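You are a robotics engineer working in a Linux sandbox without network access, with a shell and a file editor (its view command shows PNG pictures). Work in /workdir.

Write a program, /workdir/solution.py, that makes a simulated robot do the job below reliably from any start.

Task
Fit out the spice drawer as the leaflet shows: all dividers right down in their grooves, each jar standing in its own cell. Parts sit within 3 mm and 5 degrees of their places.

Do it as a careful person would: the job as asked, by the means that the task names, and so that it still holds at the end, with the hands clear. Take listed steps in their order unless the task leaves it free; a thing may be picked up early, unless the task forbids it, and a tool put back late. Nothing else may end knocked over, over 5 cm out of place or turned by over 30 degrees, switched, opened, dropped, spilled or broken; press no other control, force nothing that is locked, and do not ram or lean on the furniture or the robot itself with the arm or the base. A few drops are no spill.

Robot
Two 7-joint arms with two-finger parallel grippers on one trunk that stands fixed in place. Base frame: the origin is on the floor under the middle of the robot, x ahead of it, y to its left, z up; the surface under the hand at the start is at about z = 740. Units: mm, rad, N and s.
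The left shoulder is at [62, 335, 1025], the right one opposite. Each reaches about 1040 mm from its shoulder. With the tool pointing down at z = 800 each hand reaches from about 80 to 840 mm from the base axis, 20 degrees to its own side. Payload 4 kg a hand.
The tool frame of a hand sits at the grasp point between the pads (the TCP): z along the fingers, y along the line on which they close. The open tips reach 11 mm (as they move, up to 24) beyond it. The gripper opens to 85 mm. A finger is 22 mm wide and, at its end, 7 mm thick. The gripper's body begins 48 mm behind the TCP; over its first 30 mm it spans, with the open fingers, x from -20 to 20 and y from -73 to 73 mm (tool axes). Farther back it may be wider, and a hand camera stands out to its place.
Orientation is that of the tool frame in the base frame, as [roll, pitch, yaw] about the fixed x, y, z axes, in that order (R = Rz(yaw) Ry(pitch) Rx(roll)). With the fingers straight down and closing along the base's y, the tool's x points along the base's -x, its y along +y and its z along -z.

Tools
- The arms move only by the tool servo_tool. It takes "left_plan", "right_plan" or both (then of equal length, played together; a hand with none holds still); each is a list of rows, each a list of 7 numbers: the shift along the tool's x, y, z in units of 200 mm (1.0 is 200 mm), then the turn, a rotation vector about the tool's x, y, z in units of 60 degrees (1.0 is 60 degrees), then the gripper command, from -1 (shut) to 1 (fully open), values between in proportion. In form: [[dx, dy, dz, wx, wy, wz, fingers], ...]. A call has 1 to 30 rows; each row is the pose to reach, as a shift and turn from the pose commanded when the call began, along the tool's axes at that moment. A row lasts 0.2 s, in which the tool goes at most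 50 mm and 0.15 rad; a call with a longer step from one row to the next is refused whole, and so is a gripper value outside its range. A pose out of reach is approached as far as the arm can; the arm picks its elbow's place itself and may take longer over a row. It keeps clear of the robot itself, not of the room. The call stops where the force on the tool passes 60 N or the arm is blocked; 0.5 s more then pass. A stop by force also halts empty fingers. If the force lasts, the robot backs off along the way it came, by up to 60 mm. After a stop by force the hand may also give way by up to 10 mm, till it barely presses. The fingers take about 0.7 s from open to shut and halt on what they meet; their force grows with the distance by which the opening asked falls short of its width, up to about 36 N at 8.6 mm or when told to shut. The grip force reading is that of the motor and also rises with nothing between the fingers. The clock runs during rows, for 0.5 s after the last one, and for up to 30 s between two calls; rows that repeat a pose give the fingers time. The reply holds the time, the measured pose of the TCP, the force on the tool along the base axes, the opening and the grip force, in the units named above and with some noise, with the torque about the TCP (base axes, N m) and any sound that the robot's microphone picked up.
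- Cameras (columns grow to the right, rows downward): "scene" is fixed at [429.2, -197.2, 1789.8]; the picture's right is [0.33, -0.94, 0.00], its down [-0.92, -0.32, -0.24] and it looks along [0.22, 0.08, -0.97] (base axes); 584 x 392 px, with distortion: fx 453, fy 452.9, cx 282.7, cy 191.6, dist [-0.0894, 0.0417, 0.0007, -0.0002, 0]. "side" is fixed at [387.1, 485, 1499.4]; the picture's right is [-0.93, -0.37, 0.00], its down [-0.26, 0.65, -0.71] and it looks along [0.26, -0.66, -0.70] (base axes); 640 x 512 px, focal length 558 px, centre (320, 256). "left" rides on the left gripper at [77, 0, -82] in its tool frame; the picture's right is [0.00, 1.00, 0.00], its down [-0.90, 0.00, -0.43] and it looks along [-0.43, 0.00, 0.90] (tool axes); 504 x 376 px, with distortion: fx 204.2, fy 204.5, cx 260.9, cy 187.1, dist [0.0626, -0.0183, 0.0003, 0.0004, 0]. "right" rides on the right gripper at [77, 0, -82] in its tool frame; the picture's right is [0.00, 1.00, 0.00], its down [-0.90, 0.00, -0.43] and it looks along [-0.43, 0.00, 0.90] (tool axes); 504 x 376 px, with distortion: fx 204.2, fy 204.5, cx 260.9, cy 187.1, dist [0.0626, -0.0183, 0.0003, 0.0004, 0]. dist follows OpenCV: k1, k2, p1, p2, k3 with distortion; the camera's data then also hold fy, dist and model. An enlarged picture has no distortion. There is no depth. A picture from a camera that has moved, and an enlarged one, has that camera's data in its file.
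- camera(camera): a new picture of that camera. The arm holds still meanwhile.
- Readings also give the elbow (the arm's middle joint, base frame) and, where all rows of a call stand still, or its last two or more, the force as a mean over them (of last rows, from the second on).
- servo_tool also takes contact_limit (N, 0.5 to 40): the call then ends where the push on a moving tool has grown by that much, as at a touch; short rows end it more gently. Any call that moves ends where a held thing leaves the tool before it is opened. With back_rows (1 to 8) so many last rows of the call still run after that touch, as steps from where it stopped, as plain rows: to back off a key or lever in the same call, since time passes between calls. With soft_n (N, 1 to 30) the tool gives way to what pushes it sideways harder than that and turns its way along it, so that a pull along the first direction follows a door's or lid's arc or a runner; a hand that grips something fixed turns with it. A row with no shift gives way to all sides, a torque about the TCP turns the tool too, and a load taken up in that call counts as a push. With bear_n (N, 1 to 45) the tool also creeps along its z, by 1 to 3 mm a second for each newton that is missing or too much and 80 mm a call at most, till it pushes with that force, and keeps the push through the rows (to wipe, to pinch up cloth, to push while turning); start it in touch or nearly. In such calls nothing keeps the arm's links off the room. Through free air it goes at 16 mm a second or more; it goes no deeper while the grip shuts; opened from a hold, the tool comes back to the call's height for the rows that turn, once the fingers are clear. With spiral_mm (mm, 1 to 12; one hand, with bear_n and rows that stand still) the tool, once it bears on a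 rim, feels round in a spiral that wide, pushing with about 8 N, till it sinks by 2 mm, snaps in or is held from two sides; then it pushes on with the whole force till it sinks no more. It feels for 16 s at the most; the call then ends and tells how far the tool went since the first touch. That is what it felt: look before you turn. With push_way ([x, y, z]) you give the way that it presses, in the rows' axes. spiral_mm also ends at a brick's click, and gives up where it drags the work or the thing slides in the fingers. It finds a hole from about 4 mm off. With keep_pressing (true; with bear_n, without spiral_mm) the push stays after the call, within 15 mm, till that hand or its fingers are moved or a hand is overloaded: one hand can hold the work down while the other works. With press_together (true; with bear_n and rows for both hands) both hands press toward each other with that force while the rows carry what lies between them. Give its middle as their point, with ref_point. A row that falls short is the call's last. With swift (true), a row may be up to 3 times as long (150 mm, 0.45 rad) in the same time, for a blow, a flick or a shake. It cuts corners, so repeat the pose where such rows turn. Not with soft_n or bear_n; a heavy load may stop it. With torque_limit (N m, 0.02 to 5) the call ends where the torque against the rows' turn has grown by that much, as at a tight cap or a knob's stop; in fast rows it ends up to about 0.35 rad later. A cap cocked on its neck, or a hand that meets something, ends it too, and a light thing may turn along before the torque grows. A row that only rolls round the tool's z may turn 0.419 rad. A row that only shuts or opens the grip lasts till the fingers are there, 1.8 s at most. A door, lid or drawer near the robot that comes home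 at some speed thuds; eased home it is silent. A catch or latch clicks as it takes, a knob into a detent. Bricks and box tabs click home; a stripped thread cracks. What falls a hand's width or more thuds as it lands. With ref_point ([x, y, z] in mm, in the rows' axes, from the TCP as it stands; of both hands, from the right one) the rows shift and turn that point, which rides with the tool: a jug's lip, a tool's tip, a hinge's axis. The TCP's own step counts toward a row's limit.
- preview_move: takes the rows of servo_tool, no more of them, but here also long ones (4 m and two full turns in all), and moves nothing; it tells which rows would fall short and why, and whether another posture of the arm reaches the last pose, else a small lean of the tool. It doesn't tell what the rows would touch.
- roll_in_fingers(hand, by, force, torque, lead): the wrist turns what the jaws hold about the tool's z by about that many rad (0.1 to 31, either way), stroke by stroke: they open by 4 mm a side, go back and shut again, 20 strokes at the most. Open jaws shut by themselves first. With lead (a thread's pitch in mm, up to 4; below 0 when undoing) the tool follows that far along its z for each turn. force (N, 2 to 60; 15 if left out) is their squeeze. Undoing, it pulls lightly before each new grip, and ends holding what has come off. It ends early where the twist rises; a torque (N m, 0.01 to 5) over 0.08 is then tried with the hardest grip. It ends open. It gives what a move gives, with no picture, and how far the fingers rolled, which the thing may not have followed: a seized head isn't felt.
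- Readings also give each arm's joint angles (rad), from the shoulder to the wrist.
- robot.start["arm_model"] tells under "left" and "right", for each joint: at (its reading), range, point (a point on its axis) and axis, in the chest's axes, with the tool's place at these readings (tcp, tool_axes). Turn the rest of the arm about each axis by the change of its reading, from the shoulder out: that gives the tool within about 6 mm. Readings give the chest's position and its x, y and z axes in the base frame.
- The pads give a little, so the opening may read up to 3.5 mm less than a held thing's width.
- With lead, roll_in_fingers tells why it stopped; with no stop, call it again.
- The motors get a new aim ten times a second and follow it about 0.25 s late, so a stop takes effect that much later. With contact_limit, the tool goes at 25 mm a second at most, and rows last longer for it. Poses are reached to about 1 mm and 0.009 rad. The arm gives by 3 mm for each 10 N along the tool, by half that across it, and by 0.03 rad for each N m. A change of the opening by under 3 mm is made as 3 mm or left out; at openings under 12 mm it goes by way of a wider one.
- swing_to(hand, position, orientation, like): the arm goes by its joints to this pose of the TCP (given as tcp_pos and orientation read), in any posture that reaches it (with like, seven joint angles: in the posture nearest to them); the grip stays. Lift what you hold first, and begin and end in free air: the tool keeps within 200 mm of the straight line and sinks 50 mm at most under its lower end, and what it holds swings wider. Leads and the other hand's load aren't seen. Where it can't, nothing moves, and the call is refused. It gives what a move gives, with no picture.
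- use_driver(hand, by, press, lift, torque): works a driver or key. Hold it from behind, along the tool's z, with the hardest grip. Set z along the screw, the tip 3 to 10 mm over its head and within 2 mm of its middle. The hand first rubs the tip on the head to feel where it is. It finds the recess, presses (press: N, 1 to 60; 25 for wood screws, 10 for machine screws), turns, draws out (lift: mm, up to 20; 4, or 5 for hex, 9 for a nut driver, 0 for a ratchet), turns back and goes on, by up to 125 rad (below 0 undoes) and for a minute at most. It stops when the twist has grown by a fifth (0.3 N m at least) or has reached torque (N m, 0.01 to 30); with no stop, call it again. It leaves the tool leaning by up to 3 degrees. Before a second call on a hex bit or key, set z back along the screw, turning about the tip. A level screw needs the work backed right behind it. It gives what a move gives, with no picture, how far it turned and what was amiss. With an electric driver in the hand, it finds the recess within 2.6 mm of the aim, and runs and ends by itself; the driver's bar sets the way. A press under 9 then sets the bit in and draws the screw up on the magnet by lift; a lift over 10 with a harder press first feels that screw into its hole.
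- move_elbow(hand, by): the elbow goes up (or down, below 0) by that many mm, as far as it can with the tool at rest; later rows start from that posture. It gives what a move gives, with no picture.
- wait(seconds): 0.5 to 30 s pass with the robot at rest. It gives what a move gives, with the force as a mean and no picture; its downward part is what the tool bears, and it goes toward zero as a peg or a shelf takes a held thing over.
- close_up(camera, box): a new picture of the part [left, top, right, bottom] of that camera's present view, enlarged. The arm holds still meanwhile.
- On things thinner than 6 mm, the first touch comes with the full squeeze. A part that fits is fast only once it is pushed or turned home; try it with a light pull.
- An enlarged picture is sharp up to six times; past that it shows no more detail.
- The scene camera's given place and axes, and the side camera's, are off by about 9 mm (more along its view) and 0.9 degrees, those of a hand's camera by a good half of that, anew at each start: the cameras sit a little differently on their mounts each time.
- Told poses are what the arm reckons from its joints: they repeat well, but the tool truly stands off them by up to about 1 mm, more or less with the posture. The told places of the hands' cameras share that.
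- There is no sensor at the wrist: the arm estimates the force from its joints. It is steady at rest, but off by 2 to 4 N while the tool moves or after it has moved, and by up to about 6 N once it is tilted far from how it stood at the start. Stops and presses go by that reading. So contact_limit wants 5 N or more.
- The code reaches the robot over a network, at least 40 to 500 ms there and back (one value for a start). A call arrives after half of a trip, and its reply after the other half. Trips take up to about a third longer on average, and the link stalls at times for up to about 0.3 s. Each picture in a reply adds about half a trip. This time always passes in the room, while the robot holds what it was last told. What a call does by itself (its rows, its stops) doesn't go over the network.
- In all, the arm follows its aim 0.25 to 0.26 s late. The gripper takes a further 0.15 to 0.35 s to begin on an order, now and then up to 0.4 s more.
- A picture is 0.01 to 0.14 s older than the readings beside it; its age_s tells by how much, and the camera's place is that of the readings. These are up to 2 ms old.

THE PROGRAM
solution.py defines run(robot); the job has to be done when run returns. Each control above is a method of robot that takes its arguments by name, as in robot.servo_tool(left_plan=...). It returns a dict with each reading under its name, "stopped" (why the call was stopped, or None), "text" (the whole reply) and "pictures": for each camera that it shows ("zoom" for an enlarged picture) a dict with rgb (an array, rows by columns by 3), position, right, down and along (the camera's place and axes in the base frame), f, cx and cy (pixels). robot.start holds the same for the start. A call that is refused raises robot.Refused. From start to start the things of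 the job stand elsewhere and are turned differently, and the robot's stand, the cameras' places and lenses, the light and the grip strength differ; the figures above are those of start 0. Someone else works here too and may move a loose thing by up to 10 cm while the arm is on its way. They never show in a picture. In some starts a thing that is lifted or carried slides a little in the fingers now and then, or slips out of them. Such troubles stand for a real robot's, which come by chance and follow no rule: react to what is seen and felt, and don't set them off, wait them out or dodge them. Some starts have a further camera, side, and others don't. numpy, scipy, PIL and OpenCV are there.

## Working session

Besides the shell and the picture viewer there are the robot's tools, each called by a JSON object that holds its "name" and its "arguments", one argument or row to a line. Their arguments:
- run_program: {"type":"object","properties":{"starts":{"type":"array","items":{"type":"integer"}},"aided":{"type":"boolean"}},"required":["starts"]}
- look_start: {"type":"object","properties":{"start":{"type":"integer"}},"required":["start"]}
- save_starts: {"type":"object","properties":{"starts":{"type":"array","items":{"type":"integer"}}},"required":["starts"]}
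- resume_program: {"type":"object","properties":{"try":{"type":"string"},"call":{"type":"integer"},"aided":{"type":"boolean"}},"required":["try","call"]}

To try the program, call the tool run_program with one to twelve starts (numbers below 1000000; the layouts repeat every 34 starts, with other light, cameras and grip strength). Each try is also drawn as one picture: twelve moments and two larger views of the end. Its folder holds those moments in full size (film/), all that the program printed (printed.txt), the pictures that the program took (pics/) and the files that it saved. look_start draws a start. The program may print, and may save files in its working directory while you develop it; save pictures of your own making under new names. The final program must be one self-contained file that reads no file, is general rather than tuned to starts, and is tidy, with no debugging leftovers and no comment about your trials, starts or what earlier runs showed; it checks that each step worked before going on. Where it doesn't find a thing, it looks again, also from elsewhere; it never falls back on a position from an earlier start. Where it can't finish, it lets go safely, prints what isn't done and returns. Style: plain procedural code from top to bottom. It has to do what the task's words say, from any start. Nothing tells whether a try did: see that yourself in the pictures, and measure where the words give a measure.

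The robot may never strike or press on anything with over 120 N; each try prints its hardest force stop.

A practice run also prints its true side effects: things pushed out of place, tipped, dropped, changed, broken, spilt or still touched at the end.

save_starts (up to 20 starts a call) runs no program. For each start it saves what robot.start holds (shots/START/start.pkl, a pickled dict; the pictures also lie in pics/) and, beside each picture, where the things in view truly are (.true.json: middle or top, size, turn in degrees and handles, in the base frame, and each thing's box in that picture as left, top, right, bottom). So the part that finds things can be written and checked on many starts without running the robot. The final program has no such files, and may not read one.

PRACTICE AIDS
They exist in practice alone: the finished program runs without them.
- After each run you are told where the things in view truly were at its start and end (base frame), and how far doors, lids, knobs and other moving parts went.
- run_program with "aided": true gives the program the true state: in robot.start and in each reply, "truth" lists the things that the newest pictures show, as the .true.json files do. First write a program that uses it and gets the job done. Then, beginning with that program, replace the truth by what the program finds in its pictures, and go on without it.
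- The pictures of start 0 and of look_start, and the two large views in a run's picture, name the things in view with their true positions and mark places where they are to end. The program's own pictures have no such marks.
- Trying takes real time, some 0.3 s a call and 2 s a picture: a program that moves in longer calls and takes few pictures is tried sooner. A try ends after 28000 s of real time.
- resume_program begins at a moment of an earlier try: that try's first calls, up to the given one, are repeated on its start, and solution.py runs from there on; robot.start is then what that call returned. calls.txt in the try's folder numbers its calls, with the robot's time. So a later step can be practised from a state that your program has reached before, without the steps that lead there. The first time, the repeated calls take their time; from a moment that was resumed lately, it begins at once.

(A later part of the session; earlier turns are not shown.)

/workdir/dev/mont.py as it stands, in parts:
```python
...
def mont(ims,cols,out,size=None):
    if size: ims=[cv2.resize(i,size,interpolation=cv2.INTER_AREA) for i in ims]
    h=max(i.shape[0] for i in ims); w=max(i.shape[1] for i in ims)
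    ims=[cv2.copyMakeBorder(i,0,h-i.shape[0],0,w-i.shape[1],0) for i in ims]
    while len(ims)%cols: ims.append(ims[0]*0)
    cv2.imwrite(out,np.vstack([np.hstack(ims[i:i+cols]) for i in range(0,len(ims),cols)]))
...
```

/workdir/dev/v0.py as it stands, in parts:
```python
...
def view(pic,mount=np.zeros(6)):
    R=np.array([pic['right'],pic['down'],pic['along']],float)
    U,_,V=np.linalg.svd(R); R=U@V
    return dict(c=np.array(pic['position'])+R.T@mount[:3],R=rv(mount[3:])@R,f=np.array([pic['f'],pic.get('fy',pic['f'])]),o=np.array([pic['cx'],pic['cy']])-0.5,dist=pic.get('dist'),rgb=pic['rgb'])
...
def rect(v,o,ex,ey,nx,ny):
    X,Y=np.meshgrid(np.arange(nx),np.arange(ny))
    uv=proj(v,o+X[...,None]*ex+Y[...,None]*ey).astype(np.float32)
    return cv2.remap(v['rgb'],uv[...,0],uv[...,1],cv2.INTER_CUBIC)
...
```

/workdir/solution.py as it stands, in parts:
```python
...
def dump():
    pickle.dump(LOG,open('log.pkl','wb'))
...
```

```bash
cd /workdir; head -34 runs/007_start20/printed.txt | cut -c1-125; cat > tmp/t4.py <<'E'
import sys; sys.path.insert(0,'dev')
from v0 import *; from mont import mont
L=pickle.load(open('runs/007_start20/log.pkl','rb'))
ims=[]
for l in L[:5]:
    p,R=l['pose'][1]; v=view(l['pic'])
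    ax=R[:,1] if l['tag']!='side' else R[:,0]
    res=.4
    im=rect(v,p-R[:,2]*150-ax*110,ax*res,R[:,2]*res,550,480)[:,:,::-1].copy()
    im=(255*(im/255.)**.6).astype(np.uint8)
    for a in range(0,550,25):
        for b in range(0,480,25): cv2.circle(im,(a,b),1,(255,0,0) if a!=275 and b!=375 else (0,0,255),-1)
    ims.append(im)
mont(ims,3,'tmp/a.png')
E
python3 tmp/t4.py
```

```text
left t 3.9 to [ 400  450 1100] err [ 0.5 -0.7  0.2] [-1  0 -1] F [0.4, 0.1, -0.6] w 85.1 0.1 None []
right t 7.2 to [ 500 -250 1050] err [ 0.8  0.4 -0.8] [ 5  1 -4] F [-1.7, 0.1, -0.7] w 85.1 0.1 None []
right t 10.6 to [ 550 -150 1050] err [0.8 0.3 0.1] [-1  0 -6] F [-2.2, 0.6, 0.1] w 85.1 0.1 None []
right t 14.5 to [ 650 -100 1200] err [-0.2  1.   0.1] [4 0 2] F [-2.4, -0.4, -2.1] w 85.1 0.0 None []
[0.602, 0.344, -0.106, 2.011, 2.281, 1.016, -2.55]
right t 17.3 to [ 650 -100 1200] err [0.  0.5 0.1] [4 0 1] F [-2.4, -0.4, -2.4] w 0.0 33.9 None ['left_mean force', 'right_me
right t 19.6 to [ 650 -100 1200] err [0.  0.6 0.1] [4 0 2] F [-2.4, -0.5, -2.2] w 19.8 0.0 None ['left_mean force', 'right_me
right t 22.1 to [ 650 -100 1200] err [0.  0.5 0.1] [4 0 2] F [-2.4, -0.4, -2.3] w 44.2 0.1 None ['left_mean force', 'right_me
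right t 24.6 to [ 650 -100 1200] err [0.  0.5 0.1] [4 0 2] F [-2.5, -0.4, -2.5] w 56.0 0.1 None ['left_mean force', 'right_me
right t 28.4 to [ 650 -100 1200] err [ 0.7 -0.2  0.5] [2 0 2] F [-0.6, 0.2, -0.7] w 19.8 0.1 None []
right t 31.9 to [ 650 -100 1200] err [0.3 0.8 0.4] [ 0  0 -2] F [-0.4, -0.3, 0.9] w 19.8 0.1 None []
right t 34.8 to [ 600 -120 1000] err [-0.5  1.1 -0.1] [1 0 6] F [-0.6, 0.9, -0.2] w 19.8 0.2 None []
right t 38.8 to [ 651.  -138.4  863.3] err [-0.2  0.8  1.6] [ 2 -1  4] F [-2.1, -1.9, -2.0] w 19.8 0.0 None []
right t 40.0 to [ 651.  -138.4  858.3] err [0.2 0.4 0.1] [2 2 5] F [-2.4, -0.2, -0.8] w 19.8 0.0 None []
right t 41.8 to [ 651.  -138.4  858.3] err [0.3 0.5 0.4] [2 1 6] F [-2.6, -0.1, -0.6] w 19.8 0.0 None ['left_mean force', 'ri
right t 45.3 to [665.1 -87.  908.5] err [0.2 0.3 0.6] [-4 -1  3] F [-1.9, 1.8, -1.5] w 19.8 0.1 None []
right t 46.5 to [665.1 -87.  903.5] err [-0.3  0.3 -0. ] [-3  1  3] F [-2.1, -0.4, 0.9] w 19.8 0.1 None []
right t 48.3 to [665.1 -87.  903.5] err [-0.2  0.3  0.4] [-3  1  3] F [-2.1, -0.6, 1.0] w 19.8 0.0 None ['left_mean force', '
right t 51.8 to [643.5 -85.2 925.3] err [-0.4  0.4 -0.3] [ 2 -1  3] F [0.2, -1.1, -0.2] w 19.8 0.1 None []
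right t 53.0 to [643.5 -85.2 920.3] err [-0.1  0.1  0.4] [ 3 -1  3] F [-1.8, 0.4, -1.6] w 19.8 0.0 None []
right t 54.8 to [643.5 -85.2 920.3] err [-0.1  0.3  0.7] [ 3 -1  3] F [-1.7, 0.2, -1.5] w 19.8 0.0 None ['left_mean force', '
right t 56.9 to [ 668.6 -157.3  918.4] err [ 0.5  0.2 -0.2] [-1 -2 -3] F [-1.9, 0.2, -2.8] w 19.8 0.1 None []
right t 58.1 to [ 668.6 -157.3  913.4] err [ 0.3  0.2 -0.1] [-1 -2 -2] F [-0.7, 0.2, 0.1] w 19.8 0.1 None []
right t 59.9 to [ 668.6 -157.3  913.4] err [0.4 0.3 0.1] [ 1 -3 -1] F [-0.7, 0.4, 0.0] w 19.8 0.0 None ['left_mean force', 'r
right t 62.2 to [ 669.1 -116.7  884. ] err [ 0.   1.  -0.5] [-4  1  2] F [-0.7, 0.4, -0.9] w 19.8 0.1 None []
right t 63.4 to [ 669.1 -116.7  879. ] err [0.1 0.7 0.2] [-4  1  0] F [-2.1, -0.3, 1.3] w 19.8 0.0 None []
right t 65.2 to [ 669.1 -116.7  879. ] err [0.1 0.9 0.5] [-4  1  0] F [-1.8, -0.4, 1.2] w 19.8 0.0 None ['left_mean force', '
right t 67.2 to [ 602.3 -150.1  913.6] err [-0.5  1.1 -0. ] [-4  0  1] F [-0.2, 0.3, -0.4] w 19.8 0.1 None []
right t 68.4 to [ 602.3 -150.1  908.6] err [-0.1  0.6 -0.1] [-4  0  1] F [-0.8, 0.8, 0.4] w 19.8 0.0 None []
right t 70.2 to [ 602.3 -150.1  908.6] err [0.  0.6 0.3] [-2 -1  2] F [-0.9, 0.8, 0.4] w 19.8 0.1 None ['left_mean force', 'r
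drawer
right t 72.0 to [ 659. -259.  880.] err [0.  1.5 0.3] [8 5 0] F [-2.5, -1.1, -1.1] w 30.1 0.0 None []
right t 74.5 to [ 659. -259.  832.] err [0.5 0.4 0.5] [2 2 0] F [-1.0, 1.9, -0.6] w 30.1 0.1 None []
right t 76.9 to [ 659. -259.  832.] err [0.3 0.7 0.4] [2 2 2] F [-1.4, 2.3, -0.7] w 12.2 41.4 None ['left_mean force', 'right
```

View /workdir/tmp/a.png

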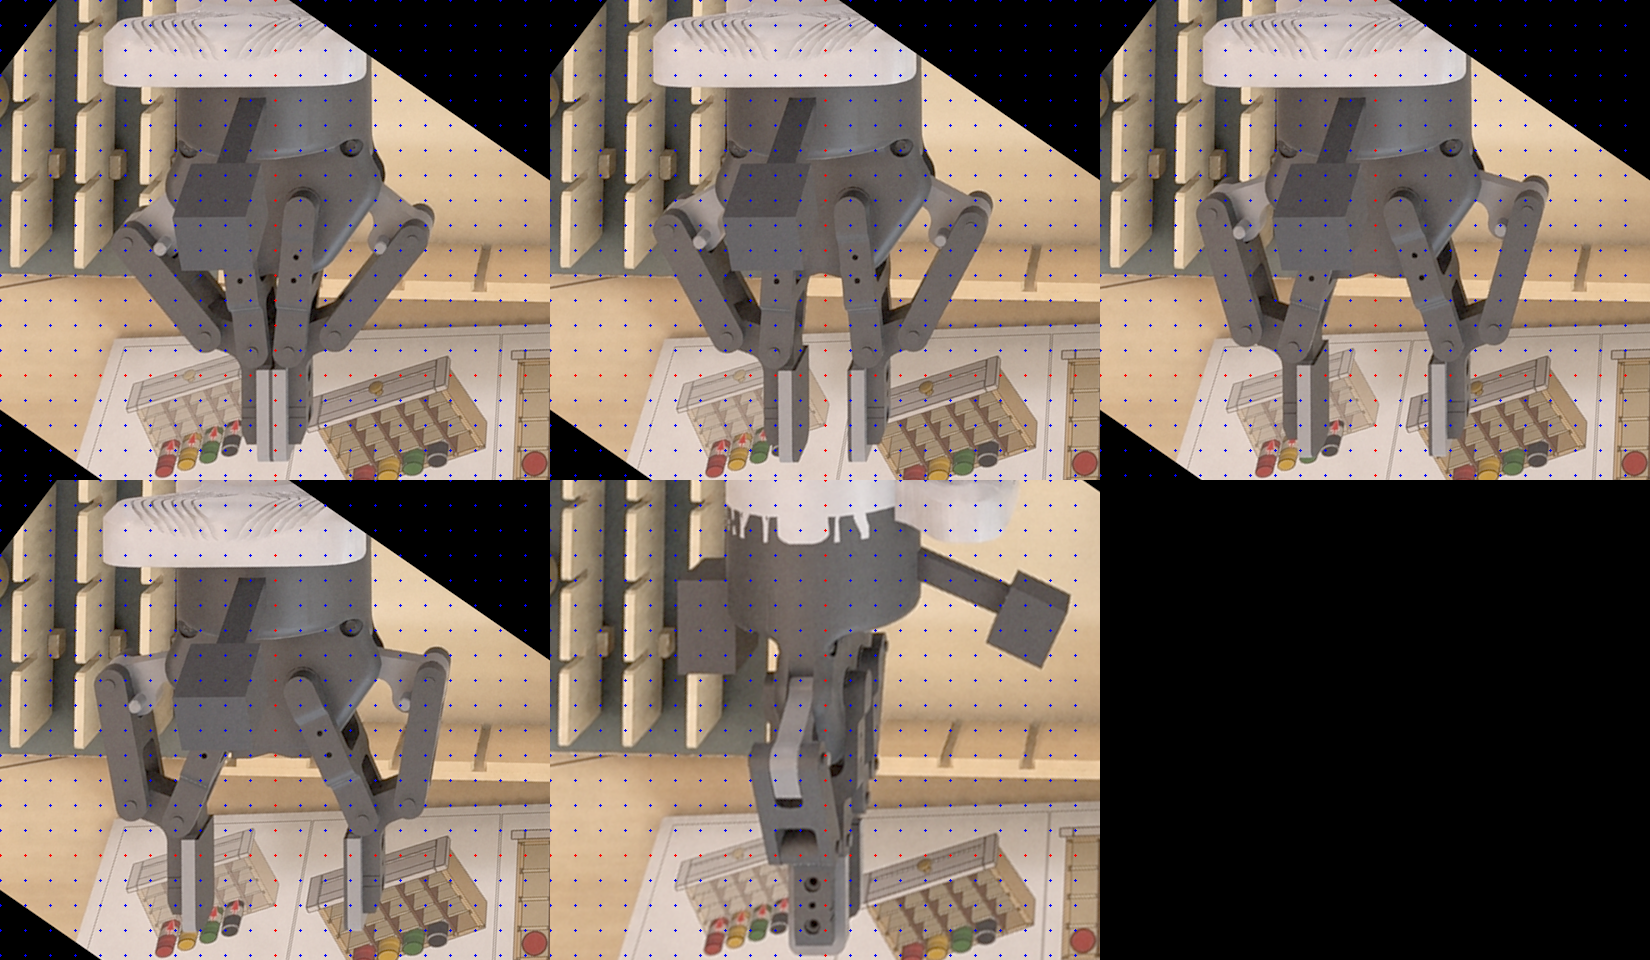

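```bash
cd /workdir; grep -o "leaflet[^}]*}" -h shots/*/pics/*.true.json | head -3; cat > dev/truth.py <<'E'
import json,glob,pickle,numpy as np
def things(s):
    th={}
    for f in glob.glob(f'/workdir/shots/{s}/pics/*.true.json'):
        for t in json.load(open(f))['things']: th[(t['name'],tuple(t['centre']))]=t
    return list(th.values())
def drawer_xy(t):
    a=np.radians(t['yaw']); return np.array(t['centre'][:2])+20*np.array([-np.sin(a),np.cos(a)]),a
E
cat > tmp/t5.py <<'E'
import sys; sys.path.insert(0,'dev')
from truth import *
SH={'l':np.array([62,335,1025]),'r':np.array([62,-335,1025])}
def dist(h,xy,z,hd,lean):
    w=np.array([*(xy-309.5*np.sin(lean)*np.array([np.cos(hd),np.sin(hd)])),z+309.5*np.cos(lean)]); return np.linalg.norm(w-SH[h])
wrap=lambda a:(a+np.pi)%(2*np.pi)-np.pi
def need(src,sa,dst,da,offs,jar=False):
    for lean in np.radians(np.arange(0,46,2.5)):
        for h in 'lr':
            for g in offs:
                hs=[sa] if not jar else np.radians(np.arange(-30,31,10))
                hd=[wrap(da),wrap(da+np.pi)] if not jar else [wrap(da+k*np.pi+np.radians(e)) for k in(0,1) for e in(-35,0,35)]
                a=min(dist(h,src+g*np.array([np.cos(x),np.sin(x)]),935 if not jar else 945,x,lean) for x in hs)
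                b=min([dist(h,dst+g*np.array([np.cos(x),np.sin(x)]),920 if not jar else 945,x,lean) for x in hd if abs(x)<2.0])
                if max(a,b)<715: return np.degrees(lean),h
    return 99,'-'
for s in range(34):
    T=things(s); c,a=drawer_xy([t for t in T if t['name']=='spice drawer'][0]); R=np.array([[np.cos(a),-np.sin(a)],[np.sin(a),np.cos(a)]])
    L=[t for t in T if t['name']=='long divider'];Sd=[t for t in T if t['name']=='short divider']
    bx=np.mean([t['centre'][0] for t in L+Sd]); out=[]
    for sh in (0,20,40,60,80):
        d=c-[sh,0]
        l=max(need(np.array(t['centre'][:2]),np.radians(t['yaw']),d+R@[0,54*j],a,(0,)) for t in L for j in(-1,0,1))
        k=max(need(np.array(t['centre'][:2]),np.radians(t['yaw']),d+R@[54*j-81,0],a+np.pi/2,(27,)) for t in Sd for j in range(4))
        J=max(need(np.array([t for t in T if t['name'].startswith(n)][0]['centre'][:2]),0,d+R@[54*i-108,81],a,(0,),True) for i,n in enumerate(['chi','mus','par','pep']))
        out.append('%2d%s %2d%s %2d%s'%(*l,*k,*J))
    print('%2d'%s,c.round(),'%4d'%np.degrees(a),'%3d'%(c[0]-bx),' | '.join(out))
E
python3 tmp/t5.py; python3 -c "
import pickle,numpy as np
for s in range(34):
    d=pickle.load(open(f'shots/{s}/start.pkl','rb')); c=d['pictures']['scene']
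    print(c['position'].round().astype(int),int(c['f']),c['rgb'].shape[:2],d['pictures']['left']['f'],d['left_joint angles'][6],d['right_joint angles'][6],end=' | ')
"
```

```text
 0 [ 609. -132.]   -2 -41 12r  0r  5l | 12r  0r  5l | 12l  0r  5l |  7l  0r  5l |  5l  0r  5l
 1 [ 724. -100.]  -89  23 99- 14r 32l | 37r 12r 29r | 35r  7r 29l | 35r  5r 27l | 29l  2r 22l
 2 [690. -87.]  -79  55 32l  7r 25r | 27l  5r 22l | 22l  0r 20l | 17l  0r 17l | 12l  0r 14l
 3 [690.  10.]  174 -44 10l 45r 29l |  7l 35r 27l |  2l 27r 25l |  2l 20r 22l |  2l 14r 22l
 4 [ 688. -155.]   96 -63 32r 14r 27l | 27r 14r 25l | 27r 14r 22l | 27r 14r 22l | 25l 14r 22l
 5 [558. -31.]  -93 -38  0l  0r  7l |  0l  0r  5l |  0l  0r  2l |  0l  0r  0l |  0l  0r  0l
 6 [715. -17.]  -88  23 99- 22r 32l | 37l 20r 29l | 27l 14r 25l | 20l 12r 22l | 12l  7r 20l
 7 [713. -93.]  -91  25 42r 14r 32r | 37r 10r 32l | 37r  7r 27l | 35l  5r 25l | 27l  0r 22r
 8 [713. -50.]  -89  24 99- 17r 32l | 42l 14r 27r | 32l 12r 27r | 25l  7r 25l | 17l  5r 22l
 9 [ 675. -112.]  -90  25 25r  5r 25l | 25r  2r 22r | 25r  0r 22l | 22l  0r 20l | 17l  0r 17l
10 [627. -81.]  175 -24 12l  0r 29l |  7l  0r 27l |  5l  0r 25l |  2l  0r 22l |  0l  0r 17l
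11 [608.  17.]    2  16  0l 20r  0l |  0l 12r  0l |  0l  0r  0l |  0l  0r  0l |  0l  0r  0l
12 [772. -76.]  -86  21 99- 25r 40r | 99- 22r 37r | 99- 17r 35l | 99- 14r 32l | 40l 12r 27r
13 [ 706. -103.]   -9  -6 25l 40r 20r | 22l 27r 20l | 20l 20r 17l | 17l 12r 14l | 12l  2r 14l
14 [737. -65.]   -4  13 27l 99- 25l | 25l 99- 20l | 20l 99- 20l | 17l 35r 20l | 14l 25r 20l
15 [ 720. -106.]  -89  24 99- 14r 32l | 35r 10r 29r | 32r  7r 29l | 32r  2r 27l | 29l  0r 22l
16 [ 735. -160.]  -89  23 99- 12r 35r | 99- 10r 35r | 25r  5r 32l | 25r  5r 29l | 25r  5r 25l
17 [711. -76.]  -87  22 99- 14r 27r | 35r 12r 27l | 32l  7r 25l | 27l  5r 22l | 20l  0r 20r
18 [752. -15.]  -89  24 99- 29r 37r | 99- 25r 37l | 99- 22r 32l | 37l 20r 29l | 27l 14r 25l
19 [660. -26.]  -91  13 27l 12r 25l | 17l 10r 22l | 10l  5r 17l |  5l  2r 14l |  0l  0r 12l
20 [ 659. -121.]  -89  23 20r  2r 22l | 20r  0r 20r | 20r  0r 20r | 20l  0r 17l | 14l  0r 14l
21 [591. -15.]   85 -42  0l  2r  0l |  0l  0r  0l |  0l  0r  0l |  0l  0r  0l |  0l  0r  0l
22 [ 619. -112.]  -91  17 12r  0r 14r | 12r  0r 14r | 12r  0r 14l | 10l  0r 12l |  5l  0r  7l
23 [ 624. -123.] -167 -21 25r  0r 35l | 25l  0r 32l | 20l  0r 29l | 14l  0r 25l | 10l  0r 22l
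24 [668. -88.]  -89  24 27r  7r 22r | 27r  2r 22l | 22l  0r 20l | 17l  0r 17l | 10l  0r 14r
25 [ 540. -119.]  172 -38  2l  0r 22l |  0l  0r 20l |  0l  0r 17l |  0l  0r 14l |  0l  0r 12l
26 [755. -48.]  -91  25 99- 27r 42l | 99- 22r 37l | 99- 20r 35r | 99- 17r 32l | 37l 12r 29l
27 [684.  41.]  -91  26 29l 25r 22l | 17l 22r 20l |  7l 20r 14l |  0l 14r 12l |  0l 12r  7l
28 [606. -22.]   88 -74  5l  2r 14l |  0l  0r 14l |  0l  0r 14l |  0l  0r 14l |  0l  0r 14l
29 [727. -55.]  -87  22 99- 20r 35l | 99- 17r 29l | 37l 12r 25r | 29l 10r 25r | 22l  5r 25l
30 [ 604. -147.]  -89  23  5r  0r 14l |  5r  0r 12l |  5r  0r 10l |  5r  0r  7r |  5r  0r  7r
31 [665. -93.]  -89  24 25r  5r 22r | 25r  2r 22l | 22l  0r 20l | 17l  0r 17l | 10l  0r 14r
32 [623. -78.]  -90  24 20l  0r 17l | 14l  0r 14l |  7l  0r 12r |  2l  0r 12r |  0l  0r 12l
33 [690. -86.] -173 -14 29l 99- 40l | 25l 99- 37l | 22l 32r 35l | 17l 14r 29l | 12l  2r 27l
[ 429 -197 1790] 453 (392, 584) 204.2 2.491 2.634 | [ 398  -44 1776] 485 (392, 584) 204.2 2.658 2.419 | [ 447 -127 1779] 440 (392, 584) 204.2 2.801 2.459 | [ 538    7 1802] 383 (392, 584) 204.2 2.365 2.491 | [ 505 -380 1772] 345 (392, 584) 204.2 2.485 2.628 | [ 182 -316 2076] 494 (392, 584) 204.2 2.862 2.527 | [ 386 -344 2078] 486 (392, 584) 204.2 2.721 2.506 | [ 299 -310 2071] 494 (392, 584) 204.2 2.669 2.529 | [ 478 -131 1783] 349 (392, 584) 204.2 2.438 2.51 | [ 437 -126 1784] 494 (392, 584) 204.2 2.489 2.553 | [ 460   76 1792] 494 (392, 584) 204.2 2.59 2.487 | [ 400 -160 1779] 330 (392, 584) 204.2 2.644 2.449 | [ 401  278 1949] 493 (392, 584) 204.2 -2.367 2.513 | [ 501 -153 1785] 481 (392, 584) 204.2 2.498 2.51 | [ 362   48 2037] 494 (392, 584) 204.2 -2.423 -2.327 | [ 340  339 1905] 477 (392, 584) 204.2 -2.402 2.503 | [ 417   49 1758] 440 (392, 584) 204.2 2.573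 2.398 | [ 774  -72 1811] 403 (392, 584) 204.2 2.601 2.588 | [ 364 -331 1902] 454 (392, 584) 204.2 2.548 -2.442 | [ 418 -240 1752] 334 (392, 584) 204.2 2.398 2.494 | [ 370 -234 1768] 388 (392, 584) 204.2 2.491 2.539 | [ 288 -282 2078] 488 (392, 584) 204.2 2.709 2.485 | [ 380 -320 1759] 373 (392, 584) 204.2 2.609 2.466 | [ 433 -168 1791] 388 (392, 584) 204.2 2.662 2.506 | [ 436 -269 1759] 336 (392, 584) 204.2 2.51 2.534 | [ 360  -37 1790] 444 (392, 584) 204.2 2.281 2.438 | [ 316 -157 2003] 494 (392, 584) 204.2 -2.344 -2.402 | [ 430  315 1746] 359 (392, 584) 204.2 2.709 2.524 | [ 671  -67 1808] 336 (392, 584) 204.2 2.62 2.445 | [ 498  -24 1805] 494 (392, 584) 204.2 2.306 2.464 | [ 259 -374 2095] 494 (392, 584) 204.2 2.513 2.428 | [ 440  -80 1787] 491 (392, 584) 204.2 2.693 2.512 | [ 672   57 1803] 413 (392, 584) 204.2 2.601 2.485 | [ 504 -106 1793] 494 (392, 584) 204.2 2.578 2.578 | 
```

```bash
cd /workdir; mkdir -p src; cat > src/a_head.py <<'E'
"""Fits out the spice drawer: three long dividers, four short ones, then the four jars.

Poses are 4x4 matrices in the base frame (mm, rad). The drawer's frame lies on the mat under the
middle of its inside, x to the right as seen from its front, y to its back. The frame of a divider
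or jar lies in the middle of its top, with x along the divider.
"""
import cv2
import numpy as np
from scipy.ndimage import gaussian_filter1d
from scipy.optimize import least_squares
from scipy.spatial.transform import Rotation

# The kit.
MAT_Z = 754.0
PITCH = 54.0
HALF_U, HALF_V, WALL, WALL_TOP, FLOOR = 132.0, 105.0, 12.0, 76.0, 12.0
GROOVE, MOUTH = 6.8, 10.8
PANEL_HALF, PANEL_BACK, PANEL_FRONT, PANEL_TOP = 157.0, -117.0, -136.0, 92.0
LENGTH = {"long": 270.0, "short": 216.0}
THICK, DIVIDER_HEIGHT = 6.0, 56.0
JARS = ("chili", "mustard", "parsley", "pepper")
JAR_RADIUS, JAR_HEIGHT = 22.0, 90.0

# The robot.
HANDS = ("left", "right")
SHOULDER = {"left": np.array([62.0, 335.0, 1025.0]), "right": np.array([62.0, -335.0, 1025.0])}
WRIST_TO_TCP, WRIST_REACH = 309.5, 714.0
OPEN = 85.0
CLEAR_Z = MAT_Z + FLOOR + JAR_HEIGHT + 12  # whatever is carried passes above this height


class Trouble(Exception):
    """The job cannot go on."""


# ---------------------------------------------------------------- geometry

def frame(position=(0, 0, 0), turn=(0, 0, 0)):
    pose = np.eye(4)
    pose[:3, :3] = Rotation.from_rotvec(np.array(turn, float)).as_matrix()
    pose[:3, 3] = position
    return pose


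def upright(x, y, z, yaw=0.0):
    return frame((x, y, z), (0, 0, yaw))


def nudge(six):
    return frame(six[:3], six[3:])


def inverse(pose):
    return np.linalg.inv(pose)


def apply(pose, points):
    return np.asarray(points, float) @ pose[:3, :3].T + pose[:3, 3]


def turn_of(pose):
    return Rotation.from_matrix(pose[:3, :3]).as_rotvec()


def yaw_of(pose):
    return np.arctan2(pose[1, 0], pose[0, 0])


def wrap(angle, period=2 * np.pi):
    return (angle + period / 2) % period - period / 2


def raised(pose, by):
    return frame((0, 0, by)) @ pose


def at_height(pose, z):
    return raised(pose, z - pose[2, 3])


def gap_between(a, b):
    """Distance and angle between two poses."""
    return np.linalg.norm(a[:3, 3] - b[:3, 3]), np.linalg.norm(turn_of(inverse(a) @ b))


def hand_pose(position, heading, lean):
    """Fingers down, the camera on the side of `heading`, the wrist leaning away from that side."""
    return frame(position, (0, 0, heading)) @ frame(turn=(np.pi, 0, 0)) @ frame(turn=(0, lean, 0))


def lean_of(pose):
    return np.arctan2(pose[2, 0], -pose[2, 2])


# ---------------------------------------------------------------- shapes

def height_of(kind):
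    return JAR_HEIGHT if kind in JARS else DIVIDER_HEIGHT


def places_of(kind):
    """Where the leaflet puts parts of this kind, in the drawer's frame."""
    top = FLOOR + height_of(kind)
    if kind == "long":
        return [upright(0, PITCH * k, top) for k in (1, 0, -1)]
    if kind == "short":
        return [upright(PITCH * k, 0, top, np.pi / 2) for k in (-1.5, -0.5, 0.5, 1.5)]
    return [upright(PITCH * (JARS.index(kind) - 2), 1.5 * PITCH, top)]


def box(pose, low, high):
    return pose, np.array(low, float), np.array(high, float)


def drawer_boxes(pose):
    u, v = HALF_U + WALL, HALF_V + WALL
    return [box(pose, (HALF_U, -v, 0), (u, v, WALL_TOP)), box(pose, (-u, -v, 0), (-HALF_U, v, WALL_TOP)),
            box(pose, (-u, HALF_V, 0), (u, v, WALL_TOP)), box(pose, (-u, -v, 0), (u, -HALF_V, WALL_TOP)),
            box(pose, (-PANEL_HALF, PANEL_FRONT, 0), (PANEL_HALF, PANEL_BACK, PANEL_TOP))]


def part_box(kind, pose):
    x, y = (JAR_RADIUS, JAR_RADIUS) if kind in JARS else (LENGTH[kind] / 2, THICK / 2)
    return box(pose, (-x, -y, -height_of(kind)), (x, y, 0))


def tip_depth(opening):
    """How far the finger tips reach beyond the TCP."""
    return np.sqrt(57.15 ** 2 - (opening / 2 - 5.7) ** 2) - 32.8


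def gripper_boxes(pose, opening):
    tip, y = tip_depth(opening), opening / 2
    boxes = [box(pose, (-21, -74, -130), (21, 74, -50)), box(pose, (-40, -40, -200), (40, 40, -80))]
    for side in (-1, 1):
        for x, inner, outer, back, front in ((12.5, y - 1, y + 14, tip - 40, tip + 2),
                                             (21, min(y - 3, 8), y + 42, -60, tip - 37)):
            low, high = sorted((side * inner, side * outer))
            boxes.append(box(pose, (-x, low, back), (x, high, front)))
    return boxes


def gripper_points(opening):
    """Points on the outline of the gripper and its camera, in the tool frame."""
    tip, y = tip_depth(opening), opening / 2
    rings = [(11, y, tip), (11, y + 7, tip), (10, y + 13, tip - 7), (10, y + 13, tip - 17),
             (10, y + 13, tip - 27), (12, y + 15, tip - 37), (14, y + 23, tip - 41), (14, y + 30, tip - 45),
             (20, y + 10, tip - 45), (14, y * 0.6 + 46, -45), (14, 66, -62), (38, 38, -85)]
    points = [(a * x, b * y, z) for x, y, z in rings for a in (-1, 0, 1) for b in (-1, 1)]
    points += [(x, b * 18, -72) for x in (-60, 65, 98) for b in (-1, 1)]
    return np.array(points)


def clearance(points, parts, drawer=None):
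    """Smallest distance from the points to the parts, given as (kind, pose), and to the drawer."""
    boxes = [part_box(kind, pose) for kind, pose in parts if kind not in JARS]
    boxes += [] if drawer is None else drawer_boxes(drawer)
    gaps = [np.full((1, 1), 99.0)]
    for pose, low, high in boxes:
        local = apply(inverse(pose), points)
        gaps.append(np.maximum(low - local, local - high))
    for kind, pose in parts:
        if kind in JARS:
            local = points - pose[:3, 3]
            gaps.append(np.stack([np.hypot(local[:, 0], local[:, 1]) - JAR_RADIUS, local[:, 2]], 1))
    return min((np.linalg.norm(np.maximum(g, 0), axis=1) + np.minimum(g.max(1), 0)).min() for g in gaps)


def line(start, end, bright=(0, 0, 0), spacing=5.0):
    """Samples of a straight edge: rows of point, direction and the way to the brighter side."""
    start, end = np.array(start, float), np.array(end, float)
    length = np.linalg.norm(end - start)
    count = max(1, round(length / spacing))
    return [(start + (end - start) * (k + 0.5) / count, (end - start) / length, bright) for k in range(count)]


def moved_edges(pose, edges):
    edges = edges @ pose[:3, :3].T
    edges[:, 0] += pose[:3, 3]
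    return edges


def divider_edges(kind, lit=True):
    """The outline of a divider's top; `lit` where that is brighter than what lies around it."""
    half, rows = LENGTH[kind] / 2, []
    ends = [-half, half]
    if kind == "long":
        ends += [PITCH * k + side * MOUTH / 2 for k in (-1.5, -0.5, 0.5, 1.5) for side in (-1, 1)]
    ends = sorted(ends)
    for start, end in zip(ends[::2], ends[1::2]):
        for side, x in ((-1, start), (1, end)):
            rows += line((start + 2, side * THICK / 2, 0), (end - 2, side * THICK / 2, 0), (0, -side * lit, 0), 3)
            rows += line((x, -1, 0), (x, 1, 0), (-side * lit, 0, 0), 0.5)
    return np.array(rows, float)


def jar_edges():
    """The rim of a jar's cap."""
    angles = np.linspace(0, 2 * np.pi, 72, endpoint=False)
    return np.array([((JAR_RADIUS * np.cos(a), JAR_RADIUS * np.sin(a), 0), (-np.sin(a), np.cos(a), 0), (0, 0, 0))
                     for a in angles])


def drawer_edges(fitted):
    """Rims, front panel and empty grooves of the drawer, and the dividers that are fitted in it."""
    rows, taken = [], [place[:2, 3] for kind, place in fitted if kind not in JARS]
    for across, along, half, cells in ((0, 1, HALF_U, 4), (1, 0, HALF_V, 5)):
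        out, side_way, up = np.eye(3)[[across, along, 2]]
        for side in (-1, 1):
            face, end = side * half * out, (cells * PITCH / 2 - 4) * side_way
            if across == 0 or side == 1:
                rim = face + side * WALL * out + WALL_TOP * up
                rows += line(rim - end, rim + end, -side * out)
            for k in np.arange(cells) - (cells - 1) / 2:
                middle = face + k * PITCH * side_way + WALL_TOP * up
                rows += line(middle - 19 * side_way, middle + 19 * side_way, side * out)
            for k in np.arange(cells - 1) - (cells - 2) / 2:
                empty = all(np.linalg.norm(k * PITCH * side_way[:2] - xy) > 1 or cells == 5 and k == 0
                            for xy in taken)
                for flank in (-1, 1) if empty else ():
                    foot = face + (k * PITCH + flank * GROOVE / 2) * side_way
                    rows += line(foot + 25 * up, foot + (WALL_TOP - 7) * up, flank * side_way)
    rows += line((-140, PANEL_BACK, PANEL_TOP), (140, PANEL_BACK, PANEL_TOP), (0, -1, 0), 10)
    rows += line((-140, PANEL_FRONT, PANEL_TOP), (140, PANEL_FRONT, PANEL_TOP), spacing=10)
    edges = [np.array(rows, float)]
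    edges += [moved_edges(place, divider_edges(kind, kind == "long")[::5]) for kind, place in fitted
              if kind not in JARS]
    return np.concatenate(edges)

E
cat > src/b_see.py <<'E'

# ---------------------------------------------------------------- pictures

def make_view(picture, mount=np.eye(4), hand=()):
    """A picture with its camera's pose as told and as corrected; `hand` holds the boxes that hide things."""
    left, _, right = np.linalg.svd(np.array([picture["right"], picture["down"], picture["along"]]).T)
    told = frame(picture["position"])
    told[:3, :3] = left @ right
    return {"told": told, "pose": told @ mount, "image": picture["rgb"].astype(np.float32), "hand": list(hand),
            "f": np.array([picture["f"], picture.get("fy", picture["f"])]), "dist": picture.get("dist"),
            "centre": np.array([picture["cx"], picture["cy"]]) - 0.5}


def project(view, points):
    """Pixels of base-frame points; those that are not in front of the camera land far outside."""
    local = (points - view["pose"][:3, 3]) @ view["pose"][:3, :3]
    ray = local[..., :2] / np.maximum(local[..., 2:], 1e-3)
    if view["dist"] is not None:
        k1, k2, p1, p2, _ = view["dist"]
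        x, y = np.clip(ray[..., 0], -1.6, 1.6), np.clip(ray[..., 1], -1.6, 1.6)
        r2 = x * x + y * y
        ray = ray * (1 + k1 * r2 + k2 * r2 * r2)[..., None]
        ray += np.stack([2 * p1 * x * y + p2 * (r2 + 2 * x * x), p1 * (r2 + 2 * y * y) + 2 * p2 * x * y], -1)
    return np.where(local[..., 2:] > 10, np.clip(ray * view["f"] + view["centre"], -9999, 9999), -9999)


def colours_at(view, pixels):
    flat = pixels.reshape(len(pixels), -1, 2).astype(np.float32)
    colours = cv2.remap(view["image"], flat, None, cv2.INTER_LINEAR, borderMode=cv2.BORDER_REPLICATE)
    return colours.reshape(*pixels.shape[:-1], 3)


def in_sight(view, points, boxes=()):
    """Which points lie inside the picture with neither the hand nor one of the boxes before them."""
    pixels = project(view, points)
    seen = (pixels > 3).all(1) & (pixels < np.array(view["image"].shape[1::-1]) - 4).all(1)
    for pose, low, high in [*boxes, *view["hand"]]:
        to_box = inverse(pose)
        start = apply(to_box, points)
        way = apply(to_box, view["pose"][:3, 3]) - start + 1e-9
        first, second = (low + 0.3 - start) / way, (high - 0.3 - start) / way
        enter, leave = np.minimum(first, second).max(1), np.maximum(first, second).min(1)
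        seen &= (leave <= np.maximum(enter, 0)) | (enter >= 1)
    return seen


def match_edges(view, pose, edges, boxes, reach):
    """Looks up to `reach` pixels across each visible edge sample for a step in colour.

    Returns the samples' points, the steps' pixels, the search directions, and which steps were found.
    """
    edges = edges[in_sight(view, apply(pose, edges[:, 0]), boxes)]
    if not len(edges):
        return np.zeros((0, 3)), np.zeros((0, 2)), np.zeros((0, 2)), np.zeros(0, bool)
    point, direction, bright = moved_edges(pose, edges).transpose(1, 0, 2)
    pixel = project(view, point)
    along = project(view, point + direction) - pixel
    along /= np.linalg.norm(along, axis=1, keepdims=True) + 1e-9
    across = np.stack([-along[:, 1], along[:, 0]], 1)
    steps = np.arange(-reach - 2, reach + 2.01, 0.25)
    grid = (pixel[:, None, None] + steps[:, None, None] * across[:, None, None]
            + np.arange(-1.5, 2)[:, None] * along[:, None, None])
    slope = 4 * gaussian_filter1d(colours_at(view, grid).mean(2), 2.5, axis=1, order=1)
    sign = np.sign(((project(view, point + bright) - pixel) * across).sum(1))[:, None]
    strength = np.where(sign == 0, np.linalg.norm(slope, axis=2), np.maximum(sign * slope.sum(2), 0) / 1.7)
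    peak = (strength >= np.roll(strength, 1, 1)) & (strength > np.roll(strength, -1, 1)) & (np.abs(steps) <= reach)
    merit = peak * (strength > 2) * np.sqrt(strength) * np.exp(-(steps / reach) ** 2)
    best, row = np.clip(merit.argmax(1), 1, len(steps) - 2), np.arange(len(edges))
    before, top, after = (strength[row, best + k] for k in (-1, 0, 1))
    shift = steps[best] + 0.125 * (before - after) / np.minimum(before - 2 * top + after, -1e-6)
    return edges[:, 0], pixel + np.clip(shift, -reach, reach)[:, None] * across, across, merit.max(1) > 0


def edge_misses(view, pose, matches):
    points, pixels, across, found = matches
    return ((project(view, apply(pose, points[found])) - pixels[found]) * across[found]).sum(1)


def fit_pose(view, guess, edges, boxes_at, slack, reaches=(6, 4, 3, 2, 2)):
    """Moves a model from `guess` onto the picture's edges; `slack` is how far each of its six freedoms may be off.

    Returns the pose, the share of the visible edge samples that then agree, and the matches.
    """
    slack, change = np.array(slack, float), np.zeros(6)
    for reach in reaches:
        pose = guess @ nudge(change * slack)
        matches = match_edges(view, pose, edges, boxes_at(pose), reach)
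        if matches[3].sum() < 12:
            return guess, 0.0, matches
        change = least_squares(lambda x: np.r_[edge_misses(view, guess @ nudge(x * slack), matches), 0.5 * x],
                               change, loss="soft_l1" if reach > 3 else "cauchy", f_scale=0.5, max_nfev=15).x
    pose = guess @ nudge(change * slack)
    return pose, (np.abs(edge_misses(view, pose, matches)) < 0.9).sum() / len(matches[3]), matches


def fit_drawer(view, guess, fitted, slack=(15, 15, 1.5, 0.004, 0.004, 0.1), reaches=(6, 4, 3, 2, 2)):
    def boxes_at(pose):
        return drawer_boxes(pose) + [part_box(kind, pose @ place) for kind, place in fitted]
    return fit_pose(view, guess, drawer_edges(fitted), boxes_at, slack, reaches)


def solve_mount(views, matches, drawer):
    """The camera's offset on its mount, and the drawer's pose, that suit all views of the drawer together."""
    slack = np.array([6, 6, 6, 0.012, 0.012, 0.012, 50, 50, 1.0, 0.002, 0.002, 0.3])

    def misses(x):
        mount, pose = nudge((x * slack)[:6]), drawer @ nudge((x * slack)[6:])
        return np.concatenate([edge_misses({**view, "pose": view["told"] @ mount}, pose, found)
                               for view, found in zip(views, matches)] + [3 * x])

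    x = least_squares(misses, np.zeros(12), loss="soft_l1", f_scale=1.0).x
    return nudge((x * slack)[:6]), drawer @ nudge((x * slack)[6:]), np.percentile(np.abs(misses(x)), 85)

E
cat > src/d_move.py <<'E'

# ---------------------------------------------------------------- moving

def told_pose(job, hand):
    pose = frame(job["now"][hand + "_tcp_pos"])
    pose[:3, :3] = Rotation.from_euler("xyz", job["now"][hand + "_orientation"]).as_matrix()
    return pose


def width_of(job, hand):
    return job["now"][hand + "_gripper_width"]


def play(job, hand, poses, **options):
    """One call of servo_tool through these poses. Returns why it stopped, or None."""
    rows = []
    for pose in poses:
        step = inverse(job["aim"][hand]) @ pose
        row = [*step[:3, 3] / 200, *turn_of(step) / (np.pi / 3), 2 * job["jaws"][hand] / OPEN - 1]
        rows.append([float(value) for value in row])
    job["now"] = job["robot"].servo_tool(**{hand + "_plan": rows}, **options)
    distance, angle = gap_between(told_pose(job, hand), poses[-1])
    astray = job["now"]["stopped"] or distance > 6 or angle > 0.05
    job["aim"][hand] = told_pose(job, hand) if astray else poses[-1]
    dbg_move(job, hand, poses, options)  #DBG
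    return job["now"]["stopped"] or ("fell short" if astray else None)


def move(job, hand, *targets, step=35.0, **options):
    """Moves straight from target to target, `step` mm a row. Returns why it stopped early, or None."""
    poses = [job["aim"][hand]]
    for target in targets:
        start = poses[-1]
        distance, angle = gap_between(start, target)
        turn, count = turn_of(inverse(start) @ target), int(max(distance / step, angle / 0.12)) + 1
        for share in np.arange(1, count + 1) / count:
            poses.append(frame(share * (target[:3, 3] - start[:3, 3])) @ start @ frame(turn=share * turn))
    for first in range(1, len(poses), 24):
        stopped = play(job, hand, poses[first:first + 24], **options)
        if stopped:
            return stopped
    return None


def set_jaws(job, hand, opening):
    job["jaws"][hand] = opening
    play(job, hand, [job["aim"][hand]] * 4)


def settle(job, hand, target):
    """Goes to a pose close by, in free air, and takes out what the arm misses it by."""
    for _ in range(4):
        stopped = move(job, hand, target, step=10)
        distance, angle = gap_between(told_pose(job, hand), target)
        if stopped or distance < 0.6 and angle < 0.004:
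            break
        job["aim"][hand] = told_pose(job, hand)
    return stopped


def wrist_distance(hand, pose):
    return np.linalg.norm(pose[:3, 3] - WRIST_TO_TCP * pose[:3, 2] - SHOULDER[hand])


def within_reach(hand, pose):
    """The pose, drawn level toward the shoulder as far as the arm needs."""
    for _ in range(100):
        if wrist_distance(hand, pose) <= WRIST_REACH:
            break
        way = (SHOULDER[hand] - pose[:3, 3] + WRIST_TO_TCP * pose[:3, 2]) * (1, 1, 0)
        pose = frame(4 * way / np.linalg.norm(way)) @ pose
    return pose


def travel(job, hand, target, hanging=25.0):
    """Goes up, over and down to the target, with what hangs below the TCP clear of the kit.

    The heading never passes the robot's own side, where the last wrist joint has its stop.
    """
    start = job["aim"][hand]
    if gap_between(start, target)[0] < 20 and gap_between(start, target)[1] < 0.2:
        return move(job, hand, target)
    first, last = yaw_of(start), yaw_of(target)
    if abs(first) > 2.4:
        first += 2 * np.pi * (first * job["now"][hand + "_joint angles"][6] < 0) * -np.sign(first)
    low, high = (np.maximum(pose[:3, 3], (-np.inf, -np.inf, CLEAR_Z + hanging)) for pose in (start, target))
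    path = [within_reach(hand, hand_pose(low + share * (high - low), first + share * (last - first),
                                         lean_of(start) + share * (lean_of(target) - lean_of(start))))
            for share in np.linspace(0, 1, 5)]
    return move(job, hand, *path, target)


def park(job, hand):
    """Takes a hand out to its own side, out of the other's way and of the scene camera's view."""
    side = 1 if hand == "left" else -1
    target = hand_pose((400, side * 620, 1050), side * 0.3, 0.1)
    if gap_between(job["aim"][hand], target)[0] > 20:
        job["jaws"][hand] = OPEN
        travel(job, hand, target)


def look(job, camera, box=None):
    """A new view from a camera, enlarged to `box` if one is given."""
    robot = job["robot"]
    reply = robot.camera(camera=camera) if box is None else robot.close_up(camera=camera, box=box)
    picture = reply["pictures"][camera if box is None else "zoom"]
    dbg_pic(job, camera, picture, reply)  #DBG
    if camera not in HANDS:
        return make_view(picture)
    return make_view(picture, job["mount"][camera], gripper_boxes(told_pose(job, camera), width_of(job, camera)))

E
cat > dev/dbg.py <<'E'

import pickle, json
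LOG = []
def dbg(*a):
    print(*[np.round(x, 2).tolist() if isinstance(x, (np.ndarray, float, np.floating)) else x for x in a])
def six(p):
    return np.r_[p[:3, 3], np.degrees(turn_of(p))]
def dbg_move(job, hand, poses, options):
    r = job["now"]; p = told_pose(job, hand); e = inverse(poses[-1]) @ p
    extra = {k: v for k, v in r.items() if k not in job["robot"].start and "joints allow" not in k and "mean force" not in k and k not in ("pictures", "truth")}
    dbg("   mv", hand[0], r["time"], np.round(p[:3, 3], 1), "h/l", np.round(np.degrees([yaw_of(p), lean_of(p)]), 1), "err", np.round(p[:3, 3] - poses[-1][:3, 3], 1), np.round(turn_of(e) * 1000).astype(int), "F", r[hand + "_contact_force"], "w", r[hand + "_gripper_width"], options or "", r["stopped"] or "", extra or "")
    if "truth" in r: job["truth"] = r["truth"]
def dbg_pic(job, camera, picture, reply):
    if "truth" in reply: job["truth"] = reply["truth"]
    LOG.append(dict(camera=camera, pic=picture, time=job["now"]["time"], tag=job.get("tag"), truth=reply.get("truth"), mount=job["mount"].get(camera), tool={h: told_pose(job, h) for h in HANDS}, width={h: width_of(job, h) for h in HANDS}, drawer=job.get("drawer"), fitted=list(job["fitted"]), held=job.get("held")))
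    print("   pic", len(LOG) - 1, camera, job.get("tag"))
def dbg_dump():
    pickle.dump(LOG, open("log.pkl", "wb"))
E
cat > dev/aided1.py <<'E'

def true_things(job, name):
    return [t for t in job["truth"] if t["name"].startswith(name)]
def true_drawer(job):
    t = [t for t in job["truth"] if t["name"] == "spice drawer"][0]
    return upright(*t["centre"][:2], MAT_Z, np.radians(t["yaw"])) @ frame((0, 20, 0))
def true_parts(job, kind):
    out = []
    for t in true_things(job, kind):
        p = upright(*t["centre"][:2], t["foot_top_z"][1], np.radians(t["yaw"]))
        if t["tilt"]: dbg("TILTED", t)
        if np.abs(apply(inverse(job["drawer"]), p[:3, 3])[:2]).max() > 120 or t["foot_top_z"][0] < 758: out.append(p)
    return out

def viewing_pose(hand, point, heading, lean, distance):
    pose = hand_pose((0, 0, 0), heading, lean)
    eye = apply(pose, np.array([77, 0, -82.0]) + distance * np.array([-0.3, 0, 0.954]))
    return within_reach(hand, frame(point - eye) @ pose)

def calibrate(job, hand):
    side = 1 if hand == "left" else -1
    views, matches = [], []
    job["tag"] = "calib"
    for heading, lean, distance in ((0, 25, 260), (side * 80, 5, 190), (-side * 10, 0, 190), (-side * 100, 15, 200), (-side * 60, 40, 200)):
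        travel(job, hand, viewing_pose(hand, apply(job["drawer"], (0, 0, WALL_TOP)), np.radians(heading), np.radians(lean), distance))
        view = look(job, hand)
        best = None
        for dx, dy in ((0, 0), (5, 5), (-5, 5), (5, -5), (-5, -5)):
            got = fit_drawer(view, job["drawer"] @ frame((dx, dy, 0)), [], (15, 15, 6, 0.012, 0.012, 0.1), (8, 6, 4, 3, 2, 2))
            if best is None or got[1] > best[1]: best = got
        dbg("calib view", six(inverse(job["drawer"]) @ best[0]), best[1])
        views.append(view); matches.append(best[2])
    job["mount"][hand], job["drawer"], miss = solve_mount(views, matches, job["drawer"])
    dbg("mount", six(job["mount"][hand]), six(job["drawer"]), miss)

def grip_on(kind, offset, lean):
    sink = 15.0 if kind in LENGTH else 19.0
    pose = hand_pose((offset, 0, -sink), 0, lean)
    return pose @ frame((0, 0, -tip_depth(6 if kind in LENGTH else 44))) @ frame((0,0,0)) if False else frame((sink * np.tan(lean) / 2, 0, 0)) @ pose @ frame((0, 0, -tip_depth(6 if kind in LENGTH else 44)))

def plan(job, kind, part, place):
    best = None
    turns = (0, np.pi) if kind in LENGTH else np.radians([0, 20, -20, 35, -35, 180, 160, 200, 145, 215])
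    froms = (0, np.pi) if kind in LENGTH else np.radians(np.arange(-60, 61, 15)) - yaw_of(part)
    for hand in HANDS:
        for lean in np.radians(np.arange(20, 41, 5)):
            grip = grip_on(kind, 27 if kind == "short" else 0, lean)
            for a in froms:
                pick = part @ upright(0, 0, 0, a) @ grip
                if abs(yaw_of(pick)) > 1.95 or wrist_distance(hand, raised(pick, 40)) > WRIST_REACH: continue
                for b in turns:
                    goal = place @ upright(0, 0, 0, b)
                    put = job["drawer"] @ goal @ grip
                    if abs(yaw_of(put)) > 1.95 or wrist_distance(hand, raised(put, 75)) > WRIST_REACH: continue
                    cost = np.degrees(lean) + 0.02 * (wrist_distance(hand, put) + wrist_distance(hand, pick)) + (0 if kind in LENGTH else 10 * abs(yaw_of(pick)) + 10 * abs(np.sin(b)))
                    if best is None or cost < best[0]: best = cost, hand, grip, a, goal
    return best

def fit_in(job, kind, place):
    job["tag"] = "scene"
    look(job, "scene")
    parts = true_parts(job, kind)
    plans = [(plan(job, kind, p, place), p) for p in parts]
    plans = [q for q in plans if q[0]]
    if not plans: dbg("no plan", kind); return
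    (cost, hand, grip, a, goal), part = min(plans, key=lambda q: q[0][0])
    part = part @ upright(0, 0, 0, a)
    dbg("==", kind, hand, cost, six(part))
    park(job, "left" if hand == "right" else "right")
    job["jaws"][hand] = OPEN
    travel(job, hand, within_reach(hand, raised(part @ grip, 100)))
    job["tag"] = "rack " + kind
    view = look(job, hand)
    near = min(true_parts(job, kind), key=lambda p: gap_between(p, part)[0])
    if gap_between(near, part)[0] > 3:
        dbg("MOVED", six(near)); return fit_in(job, kind, place)
    edges = divider_edges(kind) if kind in LENGTH else jar_edges()
    seen, share, _ = fit_pose(view, part, edges, lambda p: [], (5, 5, 0.3, 0.001, 0.001, 0.03), (4, 3, 2, 2))
    dbg("part", six(inverse(part) @ seen), share)
    part = upright(*seen[:2, 3], part[2, 3], yaw_of(seen))
    job["jaws"][hand] = 20 if kind in LENGTH else 62
    move(job, hand, raised(part @ grip, 40))
    view = look(job, hand)
    near = min(true_parts(job, kind), key=lambda p: gap_between(p, part)[0])
    if gap_between(near, part)[0] > 3:
        dbg("MOVED LATE", six(near)); return fit_in(job, kind, place)
    move(job, hand, part @ grip, step=10, contact_limit=10)
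    set_jaws(job, hand, 0)
    held = inverse(told_pose(job, hand)) @ part
    held = inverse(grip) @ frame((inverse(inverse(grip)) @ held)[:3, 3] * (1, 0, 1))
    job["held"] = kind, held
    job["tag"] = "gripped " + kind
    look(job, hand)
    if move(job, hand, raised(part @ grip, 30), step=10): raise Trouble("lift")
    hanging = height_of(kind) + 10
    entry = WALL_TOP - FLOOR
    if travel(job, hand, raised(job["drawer"] @ goal @ inverse(held), entry + (22 if kind == "short" else 12)), hanging): raise Trouble("carry")
    for k in range(2):
        job["tag"] = "held " + kind
        view = look(job, hand)
        tool = told_pose(job, hand)
        if k == 0: look(job, hand, [135, 0, 387, 188])
        edges = divider_edges(kind, False) if kind in LENGTH else jar_edges()
        seen, share, _ = fit_pose(view, tool @ held, edges, lambda p: [], (3, 1, 3, 0.002, 0.03, 0.01), (5, 4, 3, 2, 2))
        dbg("held", six(inverse(tool @ held) @ seen), share, [t for t in true_things(job, kind) if t["centre"][2] > 830])
        view["hand"].append(part_box(kind, seen))
        drawer, share, _ = fit_drawer(view, job["drawer"], job["fitted"])
        dbg("drawer", six(inverse(job["drawer"]) @ drawer), share, six(inverse(true_drawer(job)) @ drawer)[[0, 1, 5]])
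        job["drawer"] = upright(*drawer[:2, 3], MAT_Z, yaw_of(drawer))
        seat = job["drawer"] @ goal @ inverse(held)
        settle(job, hand, raised(seat, entry + 4))
    stopped = move(job, hand, raised(job["aim"][hand], -entry - 4 - 6), step=5, contact_limit=14)
    dbg("INSERT", kind, (told_pose(job, hand) - seat)[:3, 3], stopped)
    job["tag"] = "in " + kind
    look(job, hand)
    set_jaws(job, hand, 18 if kind in LENGTH else 52)
    job["held"] = None
    move(job, hand, raised(job["aim"][hand], 45), step=15)
    job["jaws"][hand] = OPEN
    move(job, hand, within_reach(hand, raised(job["aim"][hand], 60)))
    job["fitted"].append((kind, place))
    job["tag"] = "after " + kind
    look(job, hand)
    for t in true_things(job, kind):
        if t["foot_top_z"][0] > 758: dbg("  truly", apply(inverse(job["drawer"]), t["centre"]), t["tilt"])

def run(robot):
    job = {"robot": robot, "now": robot.start, "jaws": dict.fromkeys(HANDS, OPEN), "mount": dict.fromkeys(HANDS, np.eye(4)), "fitted": [], "truth": robot.start["truth"]}
    job["aim"] = {hand: told_pose(job, hand) for hand in HANDS}
    try:
        for hand in HANDS: park(job, hand)
        job["tag"] = "scene"; look(job, "scene")
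        job["drawer"] = true_drawer(job)
        for hand in HANDS[::-1]:
            calibrate(job, hand)
            if hand == "right": park(job, hand)
        for kind in ("long", "short") + JARS:
            for place in places_of(kind):
                fit_in(job, kind, place)
        for hand in HANDS: park(job, hand)
        job["tag"] = "scene"; look(job, "scene")
    except Trouble as e:
        print("TROUBLE", e)
        robot.wait(seconds=2); look(job, "scene"); print(job["truth"])
    finally:
        dbg_dump()
E
cat src/a_head.py src/b_see.py src/d_move.py dev/dbg.py dev/aided1.py > solution.py; python3 -c "import solution"
```

```text
(no output)
```

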